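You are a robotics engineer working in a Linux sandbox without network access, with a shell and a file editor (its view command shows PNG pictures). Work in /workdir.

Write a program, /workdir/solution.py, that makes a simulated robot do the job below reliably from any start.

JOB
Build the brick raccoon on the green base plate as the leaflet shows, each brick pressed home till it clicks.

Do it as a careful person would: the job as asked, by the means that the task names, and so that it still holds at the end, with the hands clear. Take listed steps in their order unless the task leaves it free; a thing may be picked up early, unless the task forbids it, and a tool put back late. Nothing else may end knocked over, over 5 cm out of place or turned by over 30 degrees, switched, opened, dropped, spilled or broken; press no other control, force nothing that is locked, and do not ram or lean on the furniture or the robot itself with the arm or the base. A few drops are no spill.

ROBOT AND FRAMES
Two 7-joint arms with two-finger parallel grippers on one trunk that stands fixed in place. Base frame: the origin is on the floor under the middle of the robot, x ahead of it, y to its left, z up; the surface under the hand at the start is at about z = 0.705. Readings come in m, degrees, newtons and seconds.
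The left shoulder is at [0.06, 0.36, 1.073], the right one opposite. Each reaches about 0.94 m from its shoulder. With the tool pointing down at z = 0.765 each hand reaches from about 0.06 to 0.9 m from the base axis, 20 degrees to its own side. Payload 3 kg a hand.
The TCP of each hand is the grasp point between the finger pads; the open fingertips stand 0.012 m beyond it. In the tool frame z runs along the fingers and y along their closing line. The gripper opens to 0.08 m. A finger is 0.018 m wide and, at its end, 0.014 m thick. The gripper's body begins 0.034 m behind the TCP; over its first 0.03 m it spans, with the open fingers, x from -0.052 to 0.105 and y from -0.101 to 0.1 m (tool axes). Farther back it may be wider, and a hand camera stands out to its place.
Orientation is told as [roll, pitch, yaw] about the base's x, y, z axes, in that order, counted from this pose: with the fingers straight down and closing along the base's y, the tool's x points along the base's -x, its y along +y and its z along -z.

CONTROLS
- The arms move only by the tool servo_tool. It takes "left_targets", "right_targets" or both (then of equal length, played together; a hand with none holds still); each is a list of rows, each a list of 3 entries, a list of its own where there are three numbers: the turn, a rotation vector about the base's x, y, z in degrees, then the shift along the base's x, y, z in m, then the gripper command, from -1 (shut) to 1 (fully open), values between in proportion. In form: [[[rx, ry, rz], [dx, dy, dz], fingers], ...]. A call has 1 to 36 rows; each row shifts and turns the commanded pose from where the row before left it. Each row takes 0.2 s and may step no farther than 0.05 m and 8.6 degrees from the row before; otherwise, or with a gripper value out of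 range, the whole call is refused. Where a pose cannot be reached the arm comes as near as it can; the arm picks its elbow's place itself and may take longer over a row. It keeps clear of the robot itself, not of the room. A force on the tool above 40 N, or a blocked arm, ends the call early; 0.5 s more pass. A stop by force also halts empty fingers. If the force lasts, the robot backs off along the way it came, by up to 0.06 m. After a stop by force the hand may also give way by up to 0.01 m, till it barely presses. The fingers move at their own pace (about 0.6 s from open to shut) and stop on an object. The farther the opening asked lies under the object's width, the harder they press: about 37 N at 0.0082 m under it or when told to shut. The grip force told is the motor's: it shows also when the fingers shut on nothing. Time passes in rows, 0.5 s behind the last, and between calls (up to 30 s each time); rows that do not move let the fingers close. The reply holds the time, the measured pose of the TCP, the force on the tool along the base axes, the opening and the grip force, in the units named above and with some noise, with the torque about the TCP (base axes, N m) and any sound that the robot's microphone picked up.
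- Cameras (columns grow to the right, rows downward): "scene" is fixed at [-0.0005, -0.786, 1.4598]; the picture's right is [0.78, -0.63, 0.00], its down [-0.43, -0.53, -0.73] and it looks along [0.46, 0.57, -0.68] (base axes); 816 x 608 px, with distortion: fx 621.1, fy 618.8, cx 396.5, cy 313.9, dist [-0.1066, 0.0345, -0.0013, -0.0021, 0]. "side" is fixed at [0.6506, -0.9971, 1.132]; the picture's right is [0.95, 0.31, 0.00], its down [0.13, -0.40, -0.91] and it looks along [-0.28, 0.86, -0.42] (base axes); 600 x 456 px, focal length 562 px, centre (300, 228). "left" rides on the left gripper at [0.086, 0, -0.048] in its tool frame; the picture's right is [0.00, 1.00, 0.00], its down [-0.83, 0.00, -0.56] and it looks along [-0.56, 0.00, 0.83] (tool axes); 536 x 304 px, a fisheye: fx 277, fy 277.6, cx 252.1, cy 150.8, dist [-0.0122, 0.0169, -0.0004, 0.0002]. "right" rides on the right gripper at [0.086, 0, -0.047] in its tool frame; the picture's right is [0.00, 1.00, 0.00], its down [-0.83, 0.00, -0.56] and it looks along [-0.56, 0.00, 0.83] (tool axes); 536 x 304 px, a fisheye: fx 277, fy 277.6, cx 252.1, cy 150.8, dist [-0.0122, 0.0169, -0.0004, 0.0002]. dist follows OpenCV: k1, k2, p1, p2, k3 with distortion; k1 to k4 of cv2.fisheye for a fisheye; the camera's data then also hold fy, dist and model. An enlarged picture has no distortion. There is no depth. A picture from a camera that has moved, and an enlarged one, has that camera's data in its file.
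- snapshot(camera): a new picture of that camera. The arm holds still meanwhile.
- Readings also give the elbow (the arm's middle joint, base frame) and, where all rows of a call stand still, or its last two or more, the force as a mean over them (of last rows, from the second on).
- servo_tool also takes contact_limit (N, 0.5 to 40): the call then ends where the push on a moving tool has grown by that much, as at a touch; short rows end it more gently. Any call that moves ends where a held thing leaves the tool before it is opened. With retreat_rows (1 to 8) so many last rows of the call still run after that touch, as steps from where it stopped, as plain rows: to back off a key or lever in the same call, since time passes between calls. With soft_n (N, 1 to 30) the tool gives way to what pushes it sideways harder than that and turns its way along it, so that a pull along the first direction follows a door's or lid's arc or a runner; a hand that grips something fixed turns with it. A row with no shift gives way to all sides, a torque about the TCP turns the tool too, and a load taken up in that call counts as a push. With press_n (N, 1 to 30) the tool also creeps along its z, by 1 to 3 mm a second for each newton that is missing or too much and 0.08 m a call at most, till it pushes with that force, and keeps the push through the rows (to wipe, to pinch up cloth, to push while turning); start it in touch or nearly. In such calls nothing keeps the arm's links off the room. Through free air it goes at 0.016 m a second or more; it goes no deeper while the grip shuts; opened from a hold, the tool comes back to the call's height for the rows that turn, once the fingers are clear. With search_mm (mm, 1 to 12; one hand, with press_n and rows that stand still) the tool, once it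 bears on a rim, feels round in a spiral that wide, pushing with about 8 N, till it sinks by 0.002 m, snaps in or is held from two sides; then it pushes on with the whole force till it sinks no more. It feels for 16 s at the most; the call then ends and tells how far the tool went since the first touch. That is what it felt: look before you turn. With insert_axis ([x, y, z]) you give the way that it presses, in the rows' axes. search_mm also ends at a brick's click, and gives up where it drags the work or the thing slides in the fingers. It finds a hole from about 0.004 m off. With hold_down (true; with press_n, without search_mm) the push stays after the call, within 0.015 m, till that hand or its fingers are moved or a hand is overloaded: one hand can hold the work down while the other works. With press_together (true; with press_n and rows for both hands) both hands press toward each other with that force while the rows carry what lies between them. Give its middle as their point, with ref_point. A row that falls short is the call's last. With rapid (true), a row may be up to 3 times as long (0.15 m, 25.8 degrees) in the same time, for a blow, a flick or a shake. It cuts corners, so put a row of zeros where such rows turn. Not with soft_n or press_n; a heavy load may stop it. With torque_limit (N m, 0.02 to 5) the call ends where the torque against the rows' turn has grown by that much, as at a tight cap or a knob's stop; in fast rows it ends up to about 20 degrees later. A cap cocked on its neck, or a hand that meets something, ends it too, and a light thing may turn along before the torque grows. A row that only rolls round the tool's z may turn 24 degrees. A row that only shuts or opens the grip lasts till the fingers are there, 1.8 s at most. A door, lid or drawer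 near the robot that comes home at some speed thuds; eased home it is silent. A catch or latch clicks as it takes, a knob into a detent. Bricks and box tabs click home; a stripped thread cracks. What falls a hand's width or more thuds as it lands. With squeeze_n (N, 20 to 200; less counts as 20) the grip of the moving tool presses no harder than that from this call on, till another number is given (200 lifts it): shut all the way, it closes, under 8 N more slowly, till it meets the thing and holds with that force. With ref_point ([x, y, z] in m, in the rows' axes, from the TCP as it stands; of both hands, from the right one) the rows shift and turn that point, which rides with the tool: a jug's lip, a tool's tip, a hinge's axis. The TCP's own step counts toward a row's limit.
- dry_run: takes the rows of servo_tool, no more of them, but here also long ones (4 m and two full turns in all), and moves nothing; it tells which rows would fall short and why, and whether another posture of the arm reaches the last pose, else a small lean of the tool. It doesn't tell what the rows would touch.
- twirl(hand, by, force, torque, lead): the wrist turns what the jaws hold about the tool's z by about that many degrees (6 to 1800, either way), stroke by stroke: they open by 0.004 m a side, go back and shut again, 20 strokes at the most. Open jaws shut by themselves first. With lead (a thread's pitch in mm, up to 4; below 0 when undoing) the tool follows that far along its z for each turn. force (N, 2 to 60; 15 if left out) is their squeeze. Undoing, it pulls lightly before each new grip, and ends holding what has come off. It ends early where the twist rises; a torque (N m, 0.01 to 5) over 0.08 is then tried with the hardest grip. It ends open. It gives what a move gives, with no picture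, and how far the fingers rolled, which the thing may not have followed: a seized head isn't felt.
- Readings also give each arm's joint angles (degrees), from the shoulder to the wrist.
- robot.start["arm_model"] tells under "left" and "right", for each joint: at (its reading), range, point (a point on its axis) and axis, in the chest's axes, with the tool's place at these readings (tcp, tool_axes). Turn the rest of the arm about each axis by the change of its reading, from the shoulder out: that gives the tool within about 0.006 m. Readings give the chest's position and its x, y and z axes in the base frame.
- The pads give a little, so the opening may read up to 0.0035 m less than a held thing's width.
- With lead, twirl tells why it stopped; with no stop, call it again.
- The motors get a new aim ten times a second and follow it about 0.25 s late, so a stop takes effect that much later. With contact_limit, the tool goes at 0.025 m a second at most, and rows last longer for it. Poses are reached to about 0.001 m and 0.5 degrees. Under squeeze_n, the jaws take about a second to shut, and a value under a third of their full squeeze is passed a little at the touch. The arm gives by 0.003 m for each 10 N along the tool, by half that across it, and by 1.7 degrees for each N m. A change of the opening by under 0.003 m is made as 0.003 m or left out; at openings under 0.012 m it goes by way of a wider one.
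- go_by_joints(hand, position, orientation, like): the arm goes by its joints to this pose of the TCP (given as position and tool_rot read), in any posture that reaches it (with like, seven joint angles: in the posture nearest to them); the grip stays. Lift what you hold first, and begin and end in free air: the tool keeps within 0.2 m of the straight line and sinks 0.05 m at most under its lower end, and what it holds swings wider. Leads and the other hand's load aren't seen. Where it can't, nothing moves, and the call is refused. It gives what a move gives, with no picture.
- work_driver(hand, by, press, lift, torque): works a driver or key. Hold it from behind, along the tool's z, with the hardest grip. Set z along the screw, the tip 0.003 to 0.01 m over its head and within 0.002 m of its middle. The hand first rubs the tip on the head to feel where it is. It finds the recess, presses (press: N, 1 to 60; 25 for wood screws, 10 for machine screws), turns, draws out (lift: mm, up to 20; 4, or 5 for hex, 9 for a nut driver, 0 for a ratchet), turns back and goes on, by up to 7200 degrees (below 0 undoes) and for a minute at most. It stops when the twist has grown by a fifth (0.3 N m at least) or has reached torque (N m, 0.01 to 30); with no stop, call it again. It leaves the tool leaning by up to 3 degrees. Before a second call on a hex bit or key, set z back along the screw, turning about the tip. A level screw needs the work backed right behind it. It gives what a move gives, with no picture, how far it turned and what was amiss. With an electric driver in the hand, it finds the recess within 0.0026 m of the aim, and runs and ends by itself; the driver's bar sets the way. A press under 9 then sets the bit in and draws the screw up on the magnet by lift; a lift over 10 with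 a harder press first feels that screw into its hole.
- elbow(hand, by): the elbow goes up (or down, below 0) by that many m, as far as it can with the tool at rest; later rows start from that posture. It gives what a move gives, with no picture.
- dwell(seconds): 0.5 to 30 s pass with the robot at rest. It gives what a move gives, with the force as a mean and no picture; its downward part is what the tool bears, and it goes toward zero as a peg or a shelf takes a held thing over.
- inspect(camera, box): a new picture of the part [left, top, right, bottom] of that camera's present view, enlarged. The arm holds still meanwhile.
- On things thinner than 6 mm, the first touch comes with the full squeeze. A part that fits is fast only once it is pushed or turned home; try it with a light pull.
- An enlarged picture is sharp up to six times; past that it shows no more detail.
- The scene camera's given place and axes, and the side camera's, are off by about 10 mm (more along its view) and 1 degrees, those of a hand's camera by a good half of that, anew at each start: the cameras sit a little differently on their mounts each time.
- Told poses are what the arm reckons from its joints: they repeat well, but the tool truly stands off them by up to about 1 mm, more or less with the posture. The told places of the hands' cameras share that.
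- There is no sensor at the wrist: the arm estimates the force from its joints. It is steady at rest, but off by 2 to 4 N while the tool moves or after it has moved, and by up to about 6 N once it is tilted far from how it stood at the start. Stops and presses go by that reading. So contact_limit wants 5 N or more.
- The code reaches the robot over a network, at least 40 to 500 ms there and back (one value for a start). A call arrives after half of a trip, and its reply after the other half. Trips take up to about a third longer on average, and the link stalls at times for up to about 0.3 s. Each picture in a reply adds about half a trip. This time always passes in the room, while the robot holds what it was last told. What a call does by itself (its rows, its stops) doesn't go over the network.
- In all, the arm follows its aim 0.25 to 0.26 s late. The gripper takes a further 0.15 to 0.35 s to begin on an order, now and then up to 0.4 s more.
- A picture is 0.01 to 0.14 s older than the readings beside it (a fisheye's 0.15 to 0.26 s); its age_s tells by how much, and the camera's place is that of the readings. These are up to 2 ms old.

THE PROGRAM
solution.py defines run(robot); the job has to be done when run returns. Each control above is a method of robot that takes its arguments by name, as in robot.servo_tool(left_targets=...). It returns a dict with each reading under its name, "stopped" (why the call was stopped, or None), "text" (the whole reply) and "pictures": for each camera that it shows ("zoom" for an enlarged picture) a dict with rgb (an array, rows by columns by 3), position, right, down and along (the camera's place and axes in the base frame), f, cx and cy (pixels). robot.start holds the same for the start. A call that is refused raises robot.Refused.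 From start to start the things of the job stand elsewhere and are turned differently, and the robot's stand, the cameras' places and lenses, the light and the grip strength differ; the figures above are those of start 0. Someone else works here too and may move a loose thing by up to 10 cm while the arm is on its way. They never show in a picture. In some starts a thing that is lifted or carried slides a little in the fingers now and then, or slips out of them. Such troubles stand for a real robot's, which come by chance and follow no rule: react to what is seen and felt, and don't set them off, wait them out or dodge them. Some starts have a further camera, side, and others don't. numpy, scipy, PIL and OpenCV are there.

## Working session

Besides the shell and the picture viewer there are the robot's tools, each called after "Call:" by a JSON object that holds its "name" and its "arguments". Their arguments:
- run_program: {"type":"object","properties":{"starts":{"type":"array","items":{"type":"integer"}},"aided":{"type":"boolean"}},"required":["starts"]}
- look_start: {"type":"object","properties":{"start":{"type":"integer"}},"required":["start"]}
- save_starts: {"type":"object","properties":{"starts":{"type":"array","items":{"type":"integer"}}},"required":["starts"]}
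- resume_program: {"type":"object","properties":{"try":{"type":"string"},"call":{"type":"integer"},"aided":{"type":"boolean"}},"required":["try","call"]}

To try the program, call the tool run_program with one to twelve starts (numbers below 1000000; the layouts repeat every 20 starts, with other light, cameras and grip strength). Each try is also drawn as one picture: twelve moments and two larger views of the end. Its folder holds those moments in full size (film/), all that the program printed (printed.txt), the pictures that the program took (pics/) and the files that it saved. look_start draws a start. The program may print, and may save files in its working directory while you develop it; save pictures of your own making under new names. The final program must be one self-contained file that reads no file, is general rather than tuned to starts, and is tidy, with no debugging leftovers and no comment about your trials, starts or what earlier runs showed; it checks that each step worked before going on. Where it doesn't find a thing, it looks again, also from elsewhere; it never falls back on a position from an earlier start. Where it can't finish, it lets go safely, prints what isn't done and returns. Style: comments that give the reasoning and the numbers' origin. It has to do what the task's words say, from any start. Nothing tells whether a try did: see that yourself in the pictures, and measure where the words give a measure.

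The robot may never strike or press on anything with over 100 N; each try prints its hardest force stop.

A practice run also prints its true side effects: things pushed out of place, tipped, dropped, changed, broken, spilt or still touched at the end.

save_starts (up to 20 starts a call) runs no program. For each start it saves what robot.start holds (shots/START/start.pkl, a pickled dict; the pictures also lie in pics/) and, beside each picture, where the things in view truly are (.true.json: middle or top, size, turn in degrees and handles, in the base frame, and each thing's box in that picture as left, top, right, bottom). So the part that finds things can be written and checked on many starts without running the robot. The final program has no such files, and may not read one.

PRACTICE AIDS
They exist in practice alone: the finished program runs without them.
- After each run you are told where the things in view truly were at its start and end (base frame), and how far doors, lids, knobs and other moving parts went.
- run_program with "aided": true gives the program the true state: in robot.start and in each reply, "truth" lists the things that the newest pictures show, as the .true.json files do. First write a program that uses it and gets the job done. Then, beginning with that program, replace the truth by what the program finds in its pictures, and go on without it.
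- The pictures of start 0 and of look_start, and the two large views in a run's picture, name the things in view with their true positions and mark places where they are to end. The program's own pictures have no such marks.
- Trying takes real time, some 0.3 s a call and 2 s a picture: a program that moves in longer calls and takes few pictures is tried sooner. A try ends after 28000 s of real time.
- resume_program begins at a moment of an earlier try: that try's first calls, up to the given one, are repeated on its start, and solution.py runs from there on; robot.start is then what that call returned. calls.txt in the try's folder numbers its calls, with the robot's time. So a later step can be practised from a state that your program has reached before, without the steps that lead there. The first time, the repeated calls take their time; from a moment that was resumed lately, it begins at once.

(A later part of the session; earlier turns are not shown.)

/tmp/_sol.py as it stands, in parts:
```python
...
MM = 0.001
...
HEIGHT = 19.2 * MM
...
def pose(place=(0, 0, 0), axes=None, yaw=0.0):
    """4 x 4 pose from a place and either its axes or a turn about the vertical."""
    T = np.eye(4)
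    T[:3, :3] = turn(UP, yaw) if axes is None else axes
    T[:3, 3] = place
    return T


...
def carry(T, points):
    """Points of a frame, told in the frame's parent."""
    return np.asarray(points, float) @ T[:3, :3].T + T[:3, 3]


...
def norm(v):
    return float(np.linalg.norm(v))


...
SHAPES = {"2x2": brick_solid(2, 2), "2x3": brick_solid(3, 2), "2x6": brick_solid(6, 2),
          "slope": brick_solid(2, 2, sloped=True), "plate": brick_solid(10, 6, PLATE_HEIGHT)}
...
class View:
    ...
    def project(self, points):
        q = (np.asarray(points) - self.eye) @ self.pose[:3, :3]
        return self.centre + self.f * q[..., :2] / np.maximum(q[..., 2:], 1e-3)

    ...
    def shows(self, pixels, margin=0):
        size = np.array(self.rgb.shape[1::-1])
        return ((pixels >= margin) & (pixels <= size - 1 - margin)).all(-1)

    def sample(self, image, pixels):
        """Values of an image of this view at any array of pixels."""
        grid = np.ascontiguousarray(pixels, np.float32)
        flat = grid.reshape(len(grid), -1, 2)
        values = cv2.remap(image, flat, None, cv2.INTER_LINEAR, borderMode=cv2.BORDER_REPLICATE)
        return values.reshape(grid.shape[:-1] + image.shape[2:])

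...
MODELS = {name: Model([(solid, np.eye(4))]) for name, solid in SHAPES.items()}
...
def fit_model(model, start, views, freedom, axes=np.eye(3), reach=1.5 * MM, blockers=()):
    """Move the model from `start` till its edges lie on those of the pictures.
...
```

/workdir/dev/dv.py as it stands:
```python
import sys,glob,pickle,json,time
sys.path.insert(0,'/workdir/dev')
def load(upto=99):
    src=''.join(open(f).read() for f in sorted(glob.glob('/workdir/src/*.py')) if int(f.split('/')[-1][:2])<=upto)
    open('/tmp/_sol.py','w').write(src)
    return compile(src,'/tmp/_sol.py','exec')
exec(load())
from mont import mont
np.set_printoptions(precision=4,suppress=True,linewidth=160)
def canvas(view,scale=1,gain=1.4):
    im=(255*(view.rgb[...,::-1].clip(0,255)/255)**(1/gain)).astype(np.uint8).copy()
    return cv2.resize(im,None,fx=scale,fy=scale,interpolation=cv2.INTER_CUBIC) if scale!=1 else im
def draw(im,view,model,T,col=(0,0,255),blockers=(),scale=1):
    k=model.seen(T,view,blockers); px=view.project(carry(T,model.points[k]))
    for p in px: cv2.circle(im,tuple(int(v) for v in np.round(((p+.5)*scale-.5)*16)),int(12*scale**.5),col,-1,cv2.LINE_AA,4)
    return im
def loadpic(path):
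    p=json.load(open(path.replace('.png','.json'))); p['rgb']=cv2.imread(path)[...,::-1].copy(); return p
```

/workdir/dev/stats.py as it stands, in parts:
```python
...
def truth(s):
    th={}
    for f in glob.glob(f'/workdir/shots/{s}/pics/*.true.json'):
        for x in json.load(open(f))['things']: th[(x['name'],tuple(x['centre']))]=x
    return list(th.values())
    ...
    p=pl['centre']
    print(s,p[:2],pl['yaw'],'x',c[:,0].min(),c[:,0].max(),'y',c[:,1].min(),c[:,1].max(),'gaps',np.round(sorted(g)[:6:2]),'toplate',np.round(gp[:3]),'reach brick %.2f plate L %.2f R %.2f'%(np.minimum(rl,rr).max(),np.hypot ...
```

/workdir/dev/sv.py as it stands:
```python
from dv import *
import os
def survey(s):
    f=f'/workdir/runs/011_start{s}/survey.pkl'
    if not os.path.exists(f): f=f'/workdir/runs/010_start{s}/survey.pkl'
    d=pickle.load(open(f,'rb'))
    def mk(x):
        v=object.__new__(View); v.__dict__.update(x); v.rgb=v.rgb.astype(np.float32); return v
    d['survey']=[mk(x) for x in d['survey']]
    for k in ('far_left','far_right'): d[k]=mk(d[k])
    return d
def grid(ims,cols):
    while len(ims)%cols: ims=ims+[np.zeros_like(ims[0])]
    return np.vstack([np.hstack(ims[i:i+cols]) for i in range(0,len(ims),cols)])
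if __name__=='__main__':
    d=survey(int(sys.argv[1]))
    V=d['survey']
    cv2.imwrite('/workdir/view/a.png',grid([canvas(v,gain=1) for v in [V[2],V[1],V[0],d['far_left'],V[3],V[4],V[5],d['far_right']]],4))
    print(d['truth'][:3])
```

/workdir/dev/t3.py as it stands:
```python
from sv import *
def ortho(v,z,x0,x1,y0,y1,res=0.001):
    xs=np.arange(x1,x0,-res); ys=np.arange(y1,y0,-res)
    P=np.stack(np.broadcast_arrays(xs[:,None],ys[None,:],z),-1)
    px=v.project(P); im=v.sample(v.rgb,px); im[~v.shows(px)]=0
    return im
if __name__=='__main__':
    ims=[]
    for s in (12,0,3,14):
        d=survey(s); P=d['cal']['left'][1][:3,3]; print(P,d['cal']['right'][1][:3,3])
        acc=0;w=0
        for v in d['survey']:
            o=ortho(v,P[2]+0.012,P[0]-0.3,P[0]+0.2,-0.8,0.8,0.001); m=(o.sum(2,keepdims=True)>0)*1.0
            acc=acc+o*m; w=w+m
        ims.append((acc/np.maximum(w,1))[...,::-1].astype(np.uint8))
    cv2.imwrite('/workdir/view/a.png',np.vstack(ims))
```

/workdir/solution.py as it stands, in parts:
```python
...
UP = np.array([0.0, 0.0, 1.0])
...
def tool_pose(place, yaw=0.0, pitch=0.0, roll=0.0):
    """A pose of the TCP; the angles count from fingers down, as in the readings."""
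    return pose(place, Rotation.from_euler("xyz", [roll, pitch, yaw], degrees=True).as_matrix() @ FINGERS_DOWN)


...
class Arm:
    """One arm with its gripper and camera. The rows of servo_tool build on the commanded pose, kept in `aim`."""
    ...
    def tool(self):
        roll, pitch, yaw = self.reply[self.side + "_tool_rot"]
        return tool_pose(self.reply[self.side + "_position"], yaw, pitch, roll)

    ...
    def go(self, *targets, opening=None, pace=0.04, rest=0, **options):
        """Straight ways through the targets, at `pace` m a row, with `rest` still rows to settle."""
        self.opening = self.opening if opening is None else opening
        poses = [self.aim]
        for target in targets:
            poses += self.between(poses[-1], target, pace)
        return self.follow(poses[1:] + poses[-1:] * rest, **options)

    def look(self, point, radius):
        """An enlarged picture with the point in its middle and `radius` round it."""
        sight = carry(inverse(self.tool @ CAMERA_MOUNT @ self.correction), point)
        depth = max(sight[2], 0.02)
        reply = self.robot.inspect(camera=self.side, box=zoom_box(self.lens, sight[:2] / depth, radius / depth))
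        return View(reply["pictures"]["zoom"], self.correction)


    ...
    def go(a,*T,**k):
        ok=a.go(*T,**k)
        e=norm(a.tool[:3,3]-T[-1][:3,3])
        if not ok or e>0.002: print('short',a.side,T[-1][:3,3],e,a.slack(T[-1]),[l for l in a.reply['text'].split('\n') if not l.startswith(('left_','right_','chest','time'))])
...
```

View /workdir/view/a.png

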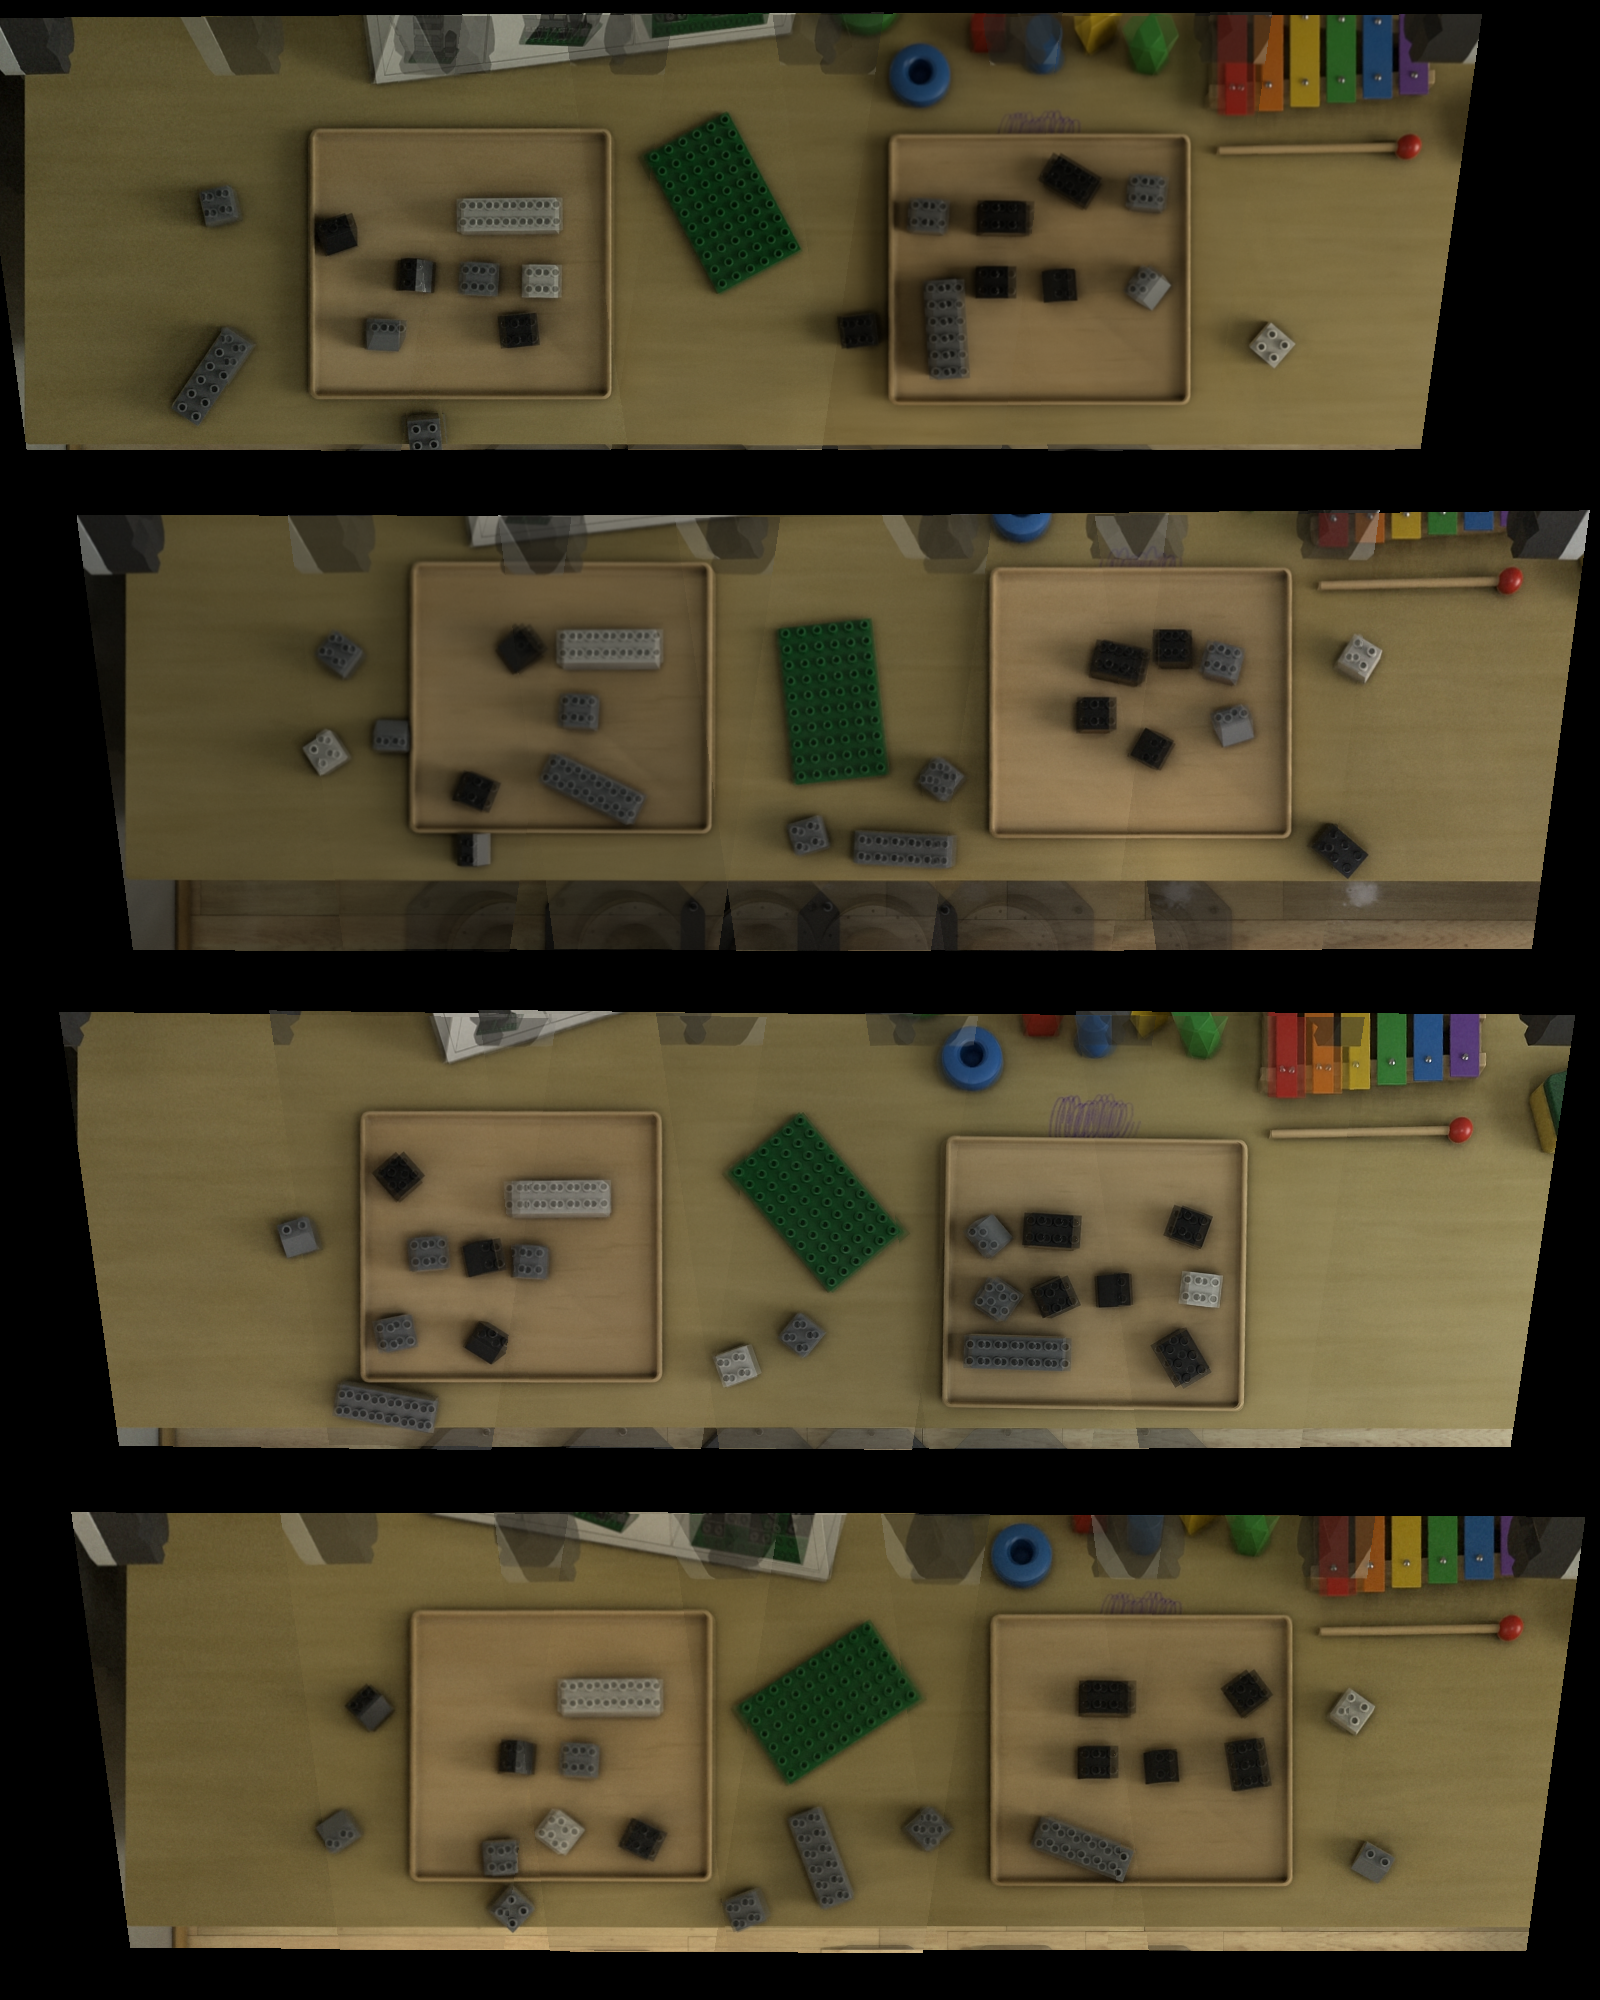

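```bash
cd /workdir/dev && cat > t4.py <<'EOF'
from t3 import *
d=survey(3); P=d['cal']['left'][1][:3,3]
V=d['survey']
ims=[]
# left tray's right rim y ~ 0.8-0.66=0.14 ; left rim y~0.44
for (y0,y1),vs in (((0.12,0.17),(0,1,2)),((0.41,0.46),(0,1,2))):
  for z in (0.010,0.012,0.014,0.016):
    col=[]
    for k in vs:
        o=ortho(V[k],0.705+z,P[0]+0.04,P[0]+0.06,y0,y1,0.0002); col.append(o)
    ims.append(np.vstack([c[:100,:250] for c in col]))
print([v.eye for v in V[:3]])
cv2.imwrite('/workdir/view/a.png',(grid(ims,4)[...,::-1]*1.5).clip(0,255).astype(np.uint8))
EOF
python t4.py; ls /workdir/runs/008_start3/pics | head -50
```

```text
[array([0.592 , 0.0665, 1.0724]), array([0.5923, 0.2759, 1.0725]), array([0.5914, 0.4861, 1.0726])]
000_left.json
000_left.png
000_right.json
000_right.png
000_scene.json
000_scene.png
000_side.json
000_side.png
007_zoom.json
007_zoom.png
013_zoom.json
013_zoom.png
019_zoom.json
019_zoom.png
025_zoom.json
025_zoom.png
031_zoom.json
031_zoom.png
037_zoom.json
037_zoom.png
043_zoom.json
043_zoom.png
044_zoom.json
044_zoom.png
052_zoom.json
052_zoom.png
058_zoom.json
058_zoom.png
064_zoom.json
064_zoom.png
070_zoom.json
070_zoom.png
076_zoom.json
076_zoom.png
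082_zoom.json
082_zoom.png
088_zoom.json
088_zoom.png
089_zoom.json
089_zoom.png
093_zoom.json
093_zoom.png
096_zoom.json
096_zoom.png
098_zoom.json
098_zoom.png
101_zoom.json
101_zoom.png
103_zoom.json
103_zoom.png
```

View /workdir/view/a.png

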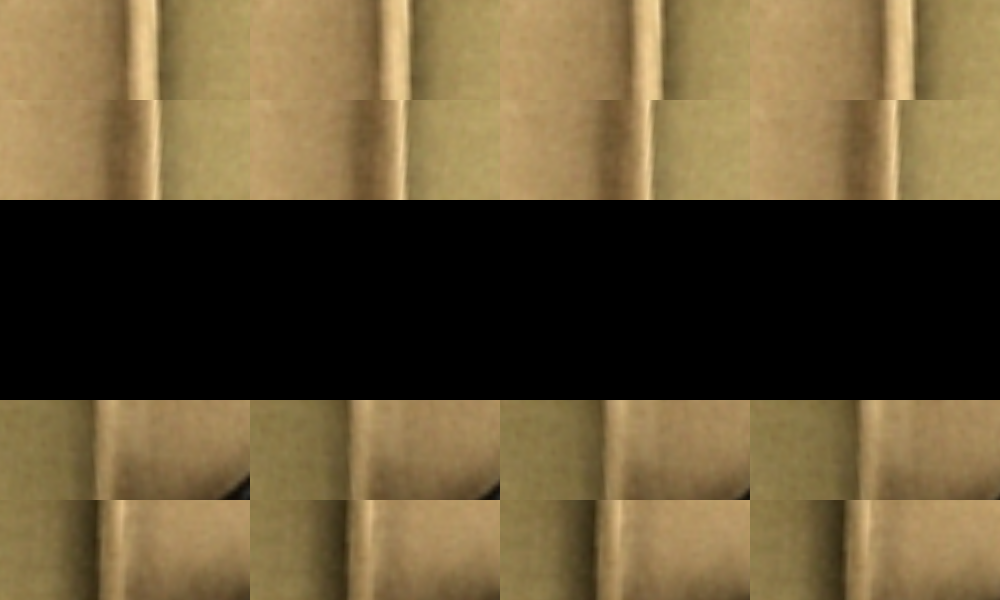

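```bash
cd /workdir/dev && cat > t5.py <<'EOF'
from sv import *
from stats import truth
def kind(t):
    n=t['name']; c=n.split()[0]
    sh='slope' if 'sloped' in n else {'two-by-two':'2x2','two-by-three':'2x3','two-by-six':'2x6'}[n.split()[1]]
    return c,sh
def true_bricks(s):
    return [(kind(t),pose([*t['centre'][:2],t['foot_top_z'][0]-0.0003],yaw=t['yaw'])) for t in truth(s) if 'brick' in t['name']]
if __name__=='__main__':
  rows=[]
  for s in range(20):
    d=survey(s); B=true_bricks(s)
    for k,v in enumerate(d['survey']):
        rgb=cv2.GaussianBlur(v.rgb,(0,0),1.0)+4
        for (c,sh),T in B:
            if not v.shows(v.project(carry(T,SHAPES[sh].hull)),3).all(): continue
            f=fit_model(MODELS[sh],T,[v],[.002,.002,.0003,.1,.1,2])
            so=SHAPES[sh]; top=np.array([(x,y,HEIGHT) for x in np.arange(so.low[0]+.002,(0 if sh=='slope' else so.high[0])-.001,.002) for y in np.arange(-.014,.0141,.002)])
            top=top[np.linalg.norm(top[:,None,:2]-so.studs[None,:,:2],axis=2).min(1)>0.0055]
            col=np.median(v.sample(rgb,v.project(carry(f.pose,top))[:,None]),0)[0]
            ring=np.array([((so.high[0]+.015)*np.cos(a)*1.3,0.031*np.sin(a)*1.3,0) for a in np.arange(60)*np.pi/30])
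            w=v.sample(rgb,v.project(carry(f.pose,ring))[:,None])[:,0]
            w=w[np.log(w[:,0]/w[:,2])>0.35]; w=np.percentile(w,65,axis=0) if len(w)>5 else np.ones(3)*np.nan
            rows.append((s,k,['black','grey','white'].index(c),f.quality,np.log(col[0]/col[2]),np.log(col[1]/np.sqrt(col[0]*col[2])),col[1]/w[1],np.log(w[0]/w[2]),np.log(w[1]/np.sqrt(w[0]*w[2])),T[2,3]>0.707,w[1],*((f.pose[:2,3]-T[:2,3])*1000)))
    print(s,len(B),end='; ')
  R=np.array(rows,float); np.save('/tmp/cols.npy',R)
  for c in range(3):
    m=R[:,2]==c
    print(c,m.sum()); print(np.nanpercentile(R[m][:,[3,4,5,6,7,8,10,11,12]],[0,1,10,50,90,99,100],axis=0).round(2))
  for t in (0,1):
    m=R[:,9]==t; print('tray',t); print(np.nanpercentile(R[m][:,[7,8,10]],[0,1,10,50,90,99,100],axis=0).round(2))
EOF
time python t5.py
```

```text
0 15; 1 15; 2 15; 3 15; 4 15; 5 15; 6 15; 7 15; 8 15; 9 15; 10 15; 11 15; 12 15; 13 15; 14 15; 15 15; 16 15; 17 15; 18 15; 19 15; 0 163
[[  0.66  -0.09   0.     0.15   0.37   0.08  65.36  -1.51  -1.71]
 [  0.67  -0.09   0.     0.16   0.38   0.08  70.4   -1.45  -1.63]
 [  0.75  -0.01   0.03   0.18   0.44   0.09  85.19  -0.97  -0.86]
 [  0.83   0.11   0.05   0.23   0.53   0.11 103.25  -0.22  -0.13]
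 [  0.89   0.23   0.08   0.29   0.62   0.17 119.1    0.48   0.88]
 [  0.93   0.27   0.11   0.37   0.7    0.21 129.38   1.42   1.41]
 [  0.93   0.28   0.12   0.43   0.73   0.23 131.87   1.92   1.56]]
1 245
[[  0.54  -0.14  -0.     0.49   0.36   0.08  70.01  -1.6   -1.54]
 [  0.55  -0.13   0.     0.56   0.37   0.09  72.51  -1.46  -1.34]
 [  0.66  -0.07   0.01   0.61   0.44   0.1   83.    -0.82  -0.76]
 [  0.76   0.03   0.03   0.69   0.54   0.12  97.78  -0.1   -0.05]
 [  0.83   0.1    0.05   0.76   0.62   0.18 114.38   0.63   0.87]
 [  0.88   0.14   0.07   0.84   0.7    0.21 144.25   1.53   1.6 ]
 [  0.94   0.16   0.07   0.88   0.72   0.22 161.7    2.14   1.7 ]]
2 97
[[  0.53  -0.03   0.02   1.03   0.42   0.09  75.03  -1.71  -1.54]
 [  0.61  -0.02   0.02   1.03   0.42   0.09  76.12  -1.58  -1.38]
 [  0.76   0.03   0.03   1.08   0.47   0.1   88.72  -0.94  -0.99]
 [  0.86   0.11   0.04   1.13   0.54   0.12 101.85  -0.1   -0.28]
 [  0.9    0.17   0.05   1.21   0.61   0.17 116.96   0.69   0.56]
 [  0.94   0.2    0.08   1.34   0.64   0.19 153.96   1.37   1.04]
 [  0.95   0.21   0.08   1.38   0.66   0.19 161.33   1.89   1.24]]
tray 0
[[  0.38   0.09  65.36]
 [  0.41   0.1   69.75]
 [  0.47   0.14  77.3 ]
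 [  0.56   0.17  97.3 ]
 [  0.66   0.19 115.62]
 [  0.71   0.22 150.04]
 [  0.73   0.23 161.7 ]]
tray 1
[[  0.36   0.08  75.25]
 [  0.37   0.08  80.14]
 [  0.43   0.09  88.65]
 [  0.53   0.11 101.85]
 [  0.6    0.13 116.74]
 [  0.63   0.15 131.75]
 [  0.65   0.16 161.33]]
real	0m5.342s
user	0m5.266s
sys	0m0.193s
```

```bash
cd /workdir && cat > dev/e6.py <<'EOF'

import pickle
def run(robot):
    np.set_printoptions(precision=4,suppress=True)
    L,R=Arm(robot,'left'),Arm(robot,'right')
    out=[]
    L.go(tool_pose((0.48,0.13,1.0),-90,-50),rest=2)
    for yaw,op in ((0,0.04),(90,0.04),(90,0.08),(180,0.04)):
        R.go(tool_pose((0.48,-0.16,0.98),yaw),opening=op,rest=5)
        for r,dz in ((0.17,0.09),(0.06,0.02)):
            v=L.look(R.tool[:3,3]+UP*dz,r); out.append((v.__dict__,R.tool,R.width))
    L.go(tool_pose((0.48,0.4,1.05)))
    for name,p in (('table',(0.6,-0.10)),('rim',(0.6,-0.1435)),('tray',(0.6,-0.165))):
        R.go(tool_pose((p[0]+0.12,p[1]-0.003,0.78),0),opening=0,rest=5)
        R.go(tool_pose((p[0]+0.12,p[1]-0.003,0.745),0),opening=0,rest=3)
        R.go(tool_pose((p[0]+0.12,p[1]-0.003,0.712),0),pace=0.001,contact_limit=5)
        print(name,R.tool[:3,3],R.force,R.reply['stopped'])
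        R.go(tool_pose((p[0]+0.12,p[1]-0.003,0.78),0))
    pickle.dump(out,open('hand.pkl','wb'))
EOF
cat src/*.py dev/e6.py > solution.py
```

```text
(no output)
```

Call:
{"name": "run_program", "arguments": {"starts": [3], "aided": true}}

```text
start 3: the program ran to its end; ended at 61 s after 26 calls; force stops 0; side effects: none; picture: runs/012_start3/film.png
truly, at the start (base frame, m): green base plate middle [0.691, -0.015, 0.71], turned -140.0 degrees; black two-by-three brick middle [0.66, -0.249, 0.722], turned 86.0 degrees; black two-by-three brick middle [0.536, -0.382, 0.722], turned 31.0 degrees; grey two-by-two brick middle [0.629, 0.271, 0.722], turned 87.0 degrees; grey two-by-six brick middle [0.541, -0.216, 0.722], turned 88.0 degrees; black two-by-two brick middle [0.713, 0.402, 0.722], turned -49.0 degrees; grey two-by-two brick middle [0.559, 0.405, 0.722], turned 12.0 degrees; white two-by-two brick middle [0.603, -0.4, 0.722], turned 83.0 degrees; grey two-by-two brick middle [0.593, -0.196, 0.722], turned -34.0 degrees; grey two-by-two brick middle [0.557, -0.001, 0.717], turned 51.0 degrees; grey two-by-two sloped brick middle [0.654, 0.504, 0.717], turned -163.0 degrees; white two-by-two brick middle [0.527, 0.064, 0.717], turned 20.0 degrees; grey two-by-two sloped brick middle [0.656, -0.189, 0.722], turned -50.0 degrees; black two-by-two sloped brick middle [0.602, -0.312, 0.722], turned 93.0 degrees; white two-by-six brick middle [0.692, 0.241, 0.722], turned -89.0 degrees; black two-by-two brick middle [0.664, -0.388, 0.722], turned -110.0 degrees
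truly, at the end (base frame, m): green base plate middle [0.755, 0.014, 0.71], turned -140.0 degrees; black two-by-three brick middle [0.66, -0.249, 0.722], turned 86.0 degrees; black two-by-three brick middle [0.536, -0.382, 0.722], turned 31.0 degrees; grey two-by-two brick middle [0.629, 0.271, 0.722], turned 87.0 degrees; grey two-by-six brick middle [0.541, -0.216, 0.722], turned 88.0 degrees; black two-by-two brick middle [0.713, 0.402, 0.722], turned -49.0 degrees; grey two-by-two brick middle [0.559, 0.405, 0.722], turned 12.0 degrees; white two-by-two brick middle [0.603, -0.4, 0.722], turned 83.0 degrees; grey two-by-two brick middle [0.593, -0.196, 0.722], turned -34.0 degrees; grey two-by-two brick middle [0.557, -0.001, 0.717], turned 51.0 degrees; grey two-by-two sloped brick middle [0.654, 0.504, 0.717], turned -163.0 degrees; white two-by-two brick middle [0.527, 0.064, 0.717], turned 20.0 degrees; grey two-by-two sloped brick middle [0.656, -0.189, 0.722], turned -50.0 degrees; black two-by-two sloped brick middle [0.602, -0.312, 0.722], turned 93.0 degrees; white two-by-six brick middle [0.692, 0.241, 0.722], turned -89.0 degrees; black two-by-two brick middle [0.664, -0.388, 0.722], turned -110.0 degrees
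table [ 0.7201 -0.1023  0.7168] [-1.6 -0.7  1.1] stopped in row 31 (right hand): the force on the tool changed by as much as was asked; the commanded pose now lies on the row's line, as far along as the tool got
rim [ 0.7195 -0.146   0.7309] [-1.4 -1.   3.2] stopped in row 18 (right hand): the force on the tool changed by as much as was asked; the commanded pose now lies on the row's line, as far along as the tool got
tray [ 0.72   -0.168   0.7219] [0.1 0.8 2.4] stopped in row 26 (right hand): the force on the tool changed by as much as was asked; the commanded pose now lies on the row's line, as far along as the tool got
```

```bash
cd /workdir/dev && cat > t6.py <<'EOF'
from sv import *
D=pickle.load(open('/workdir/runs/012_start3/hand.pkl','rb'))
ims=[]
for d,T,w in D:
    v=object.__new__(View); v.__dict__.update(d)
    im=canvas(v,gain=1.6)
    # grid in the plane through the TCP, facing the camera
    ax=0 if abs(T[1,1])>0.7 else 1
    big=v.f<800
    for a in range(-120,121,20 if big else 10):
        for z in range(-240,21,20 if big else 10):
            p=np.zeros(3); p[ax]=a*MM; p[2]=z*MM
            q=v.project(carry(T,p)); cv2.circle(im,tuple(int(x) for x in q),2 if a and z else 3,(0,0,255) if a and z else (0,255,0),-1)
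    ims.append(im); print(w,v.f,ax)
cv2.imwrite('/workdir/view/a.png',grid(ims[0::2]+ims[1::2],4))
EOF
python t6.py
```

```text
0.0401 578.9 0
0.0401 1663.9 0
0.0401 578.9 1
0.0401 1644.8 1
0.0799 578.9 1
0.0799 1644.8 1
0.0401 578.9 0
0.0401 1663.9 0
```

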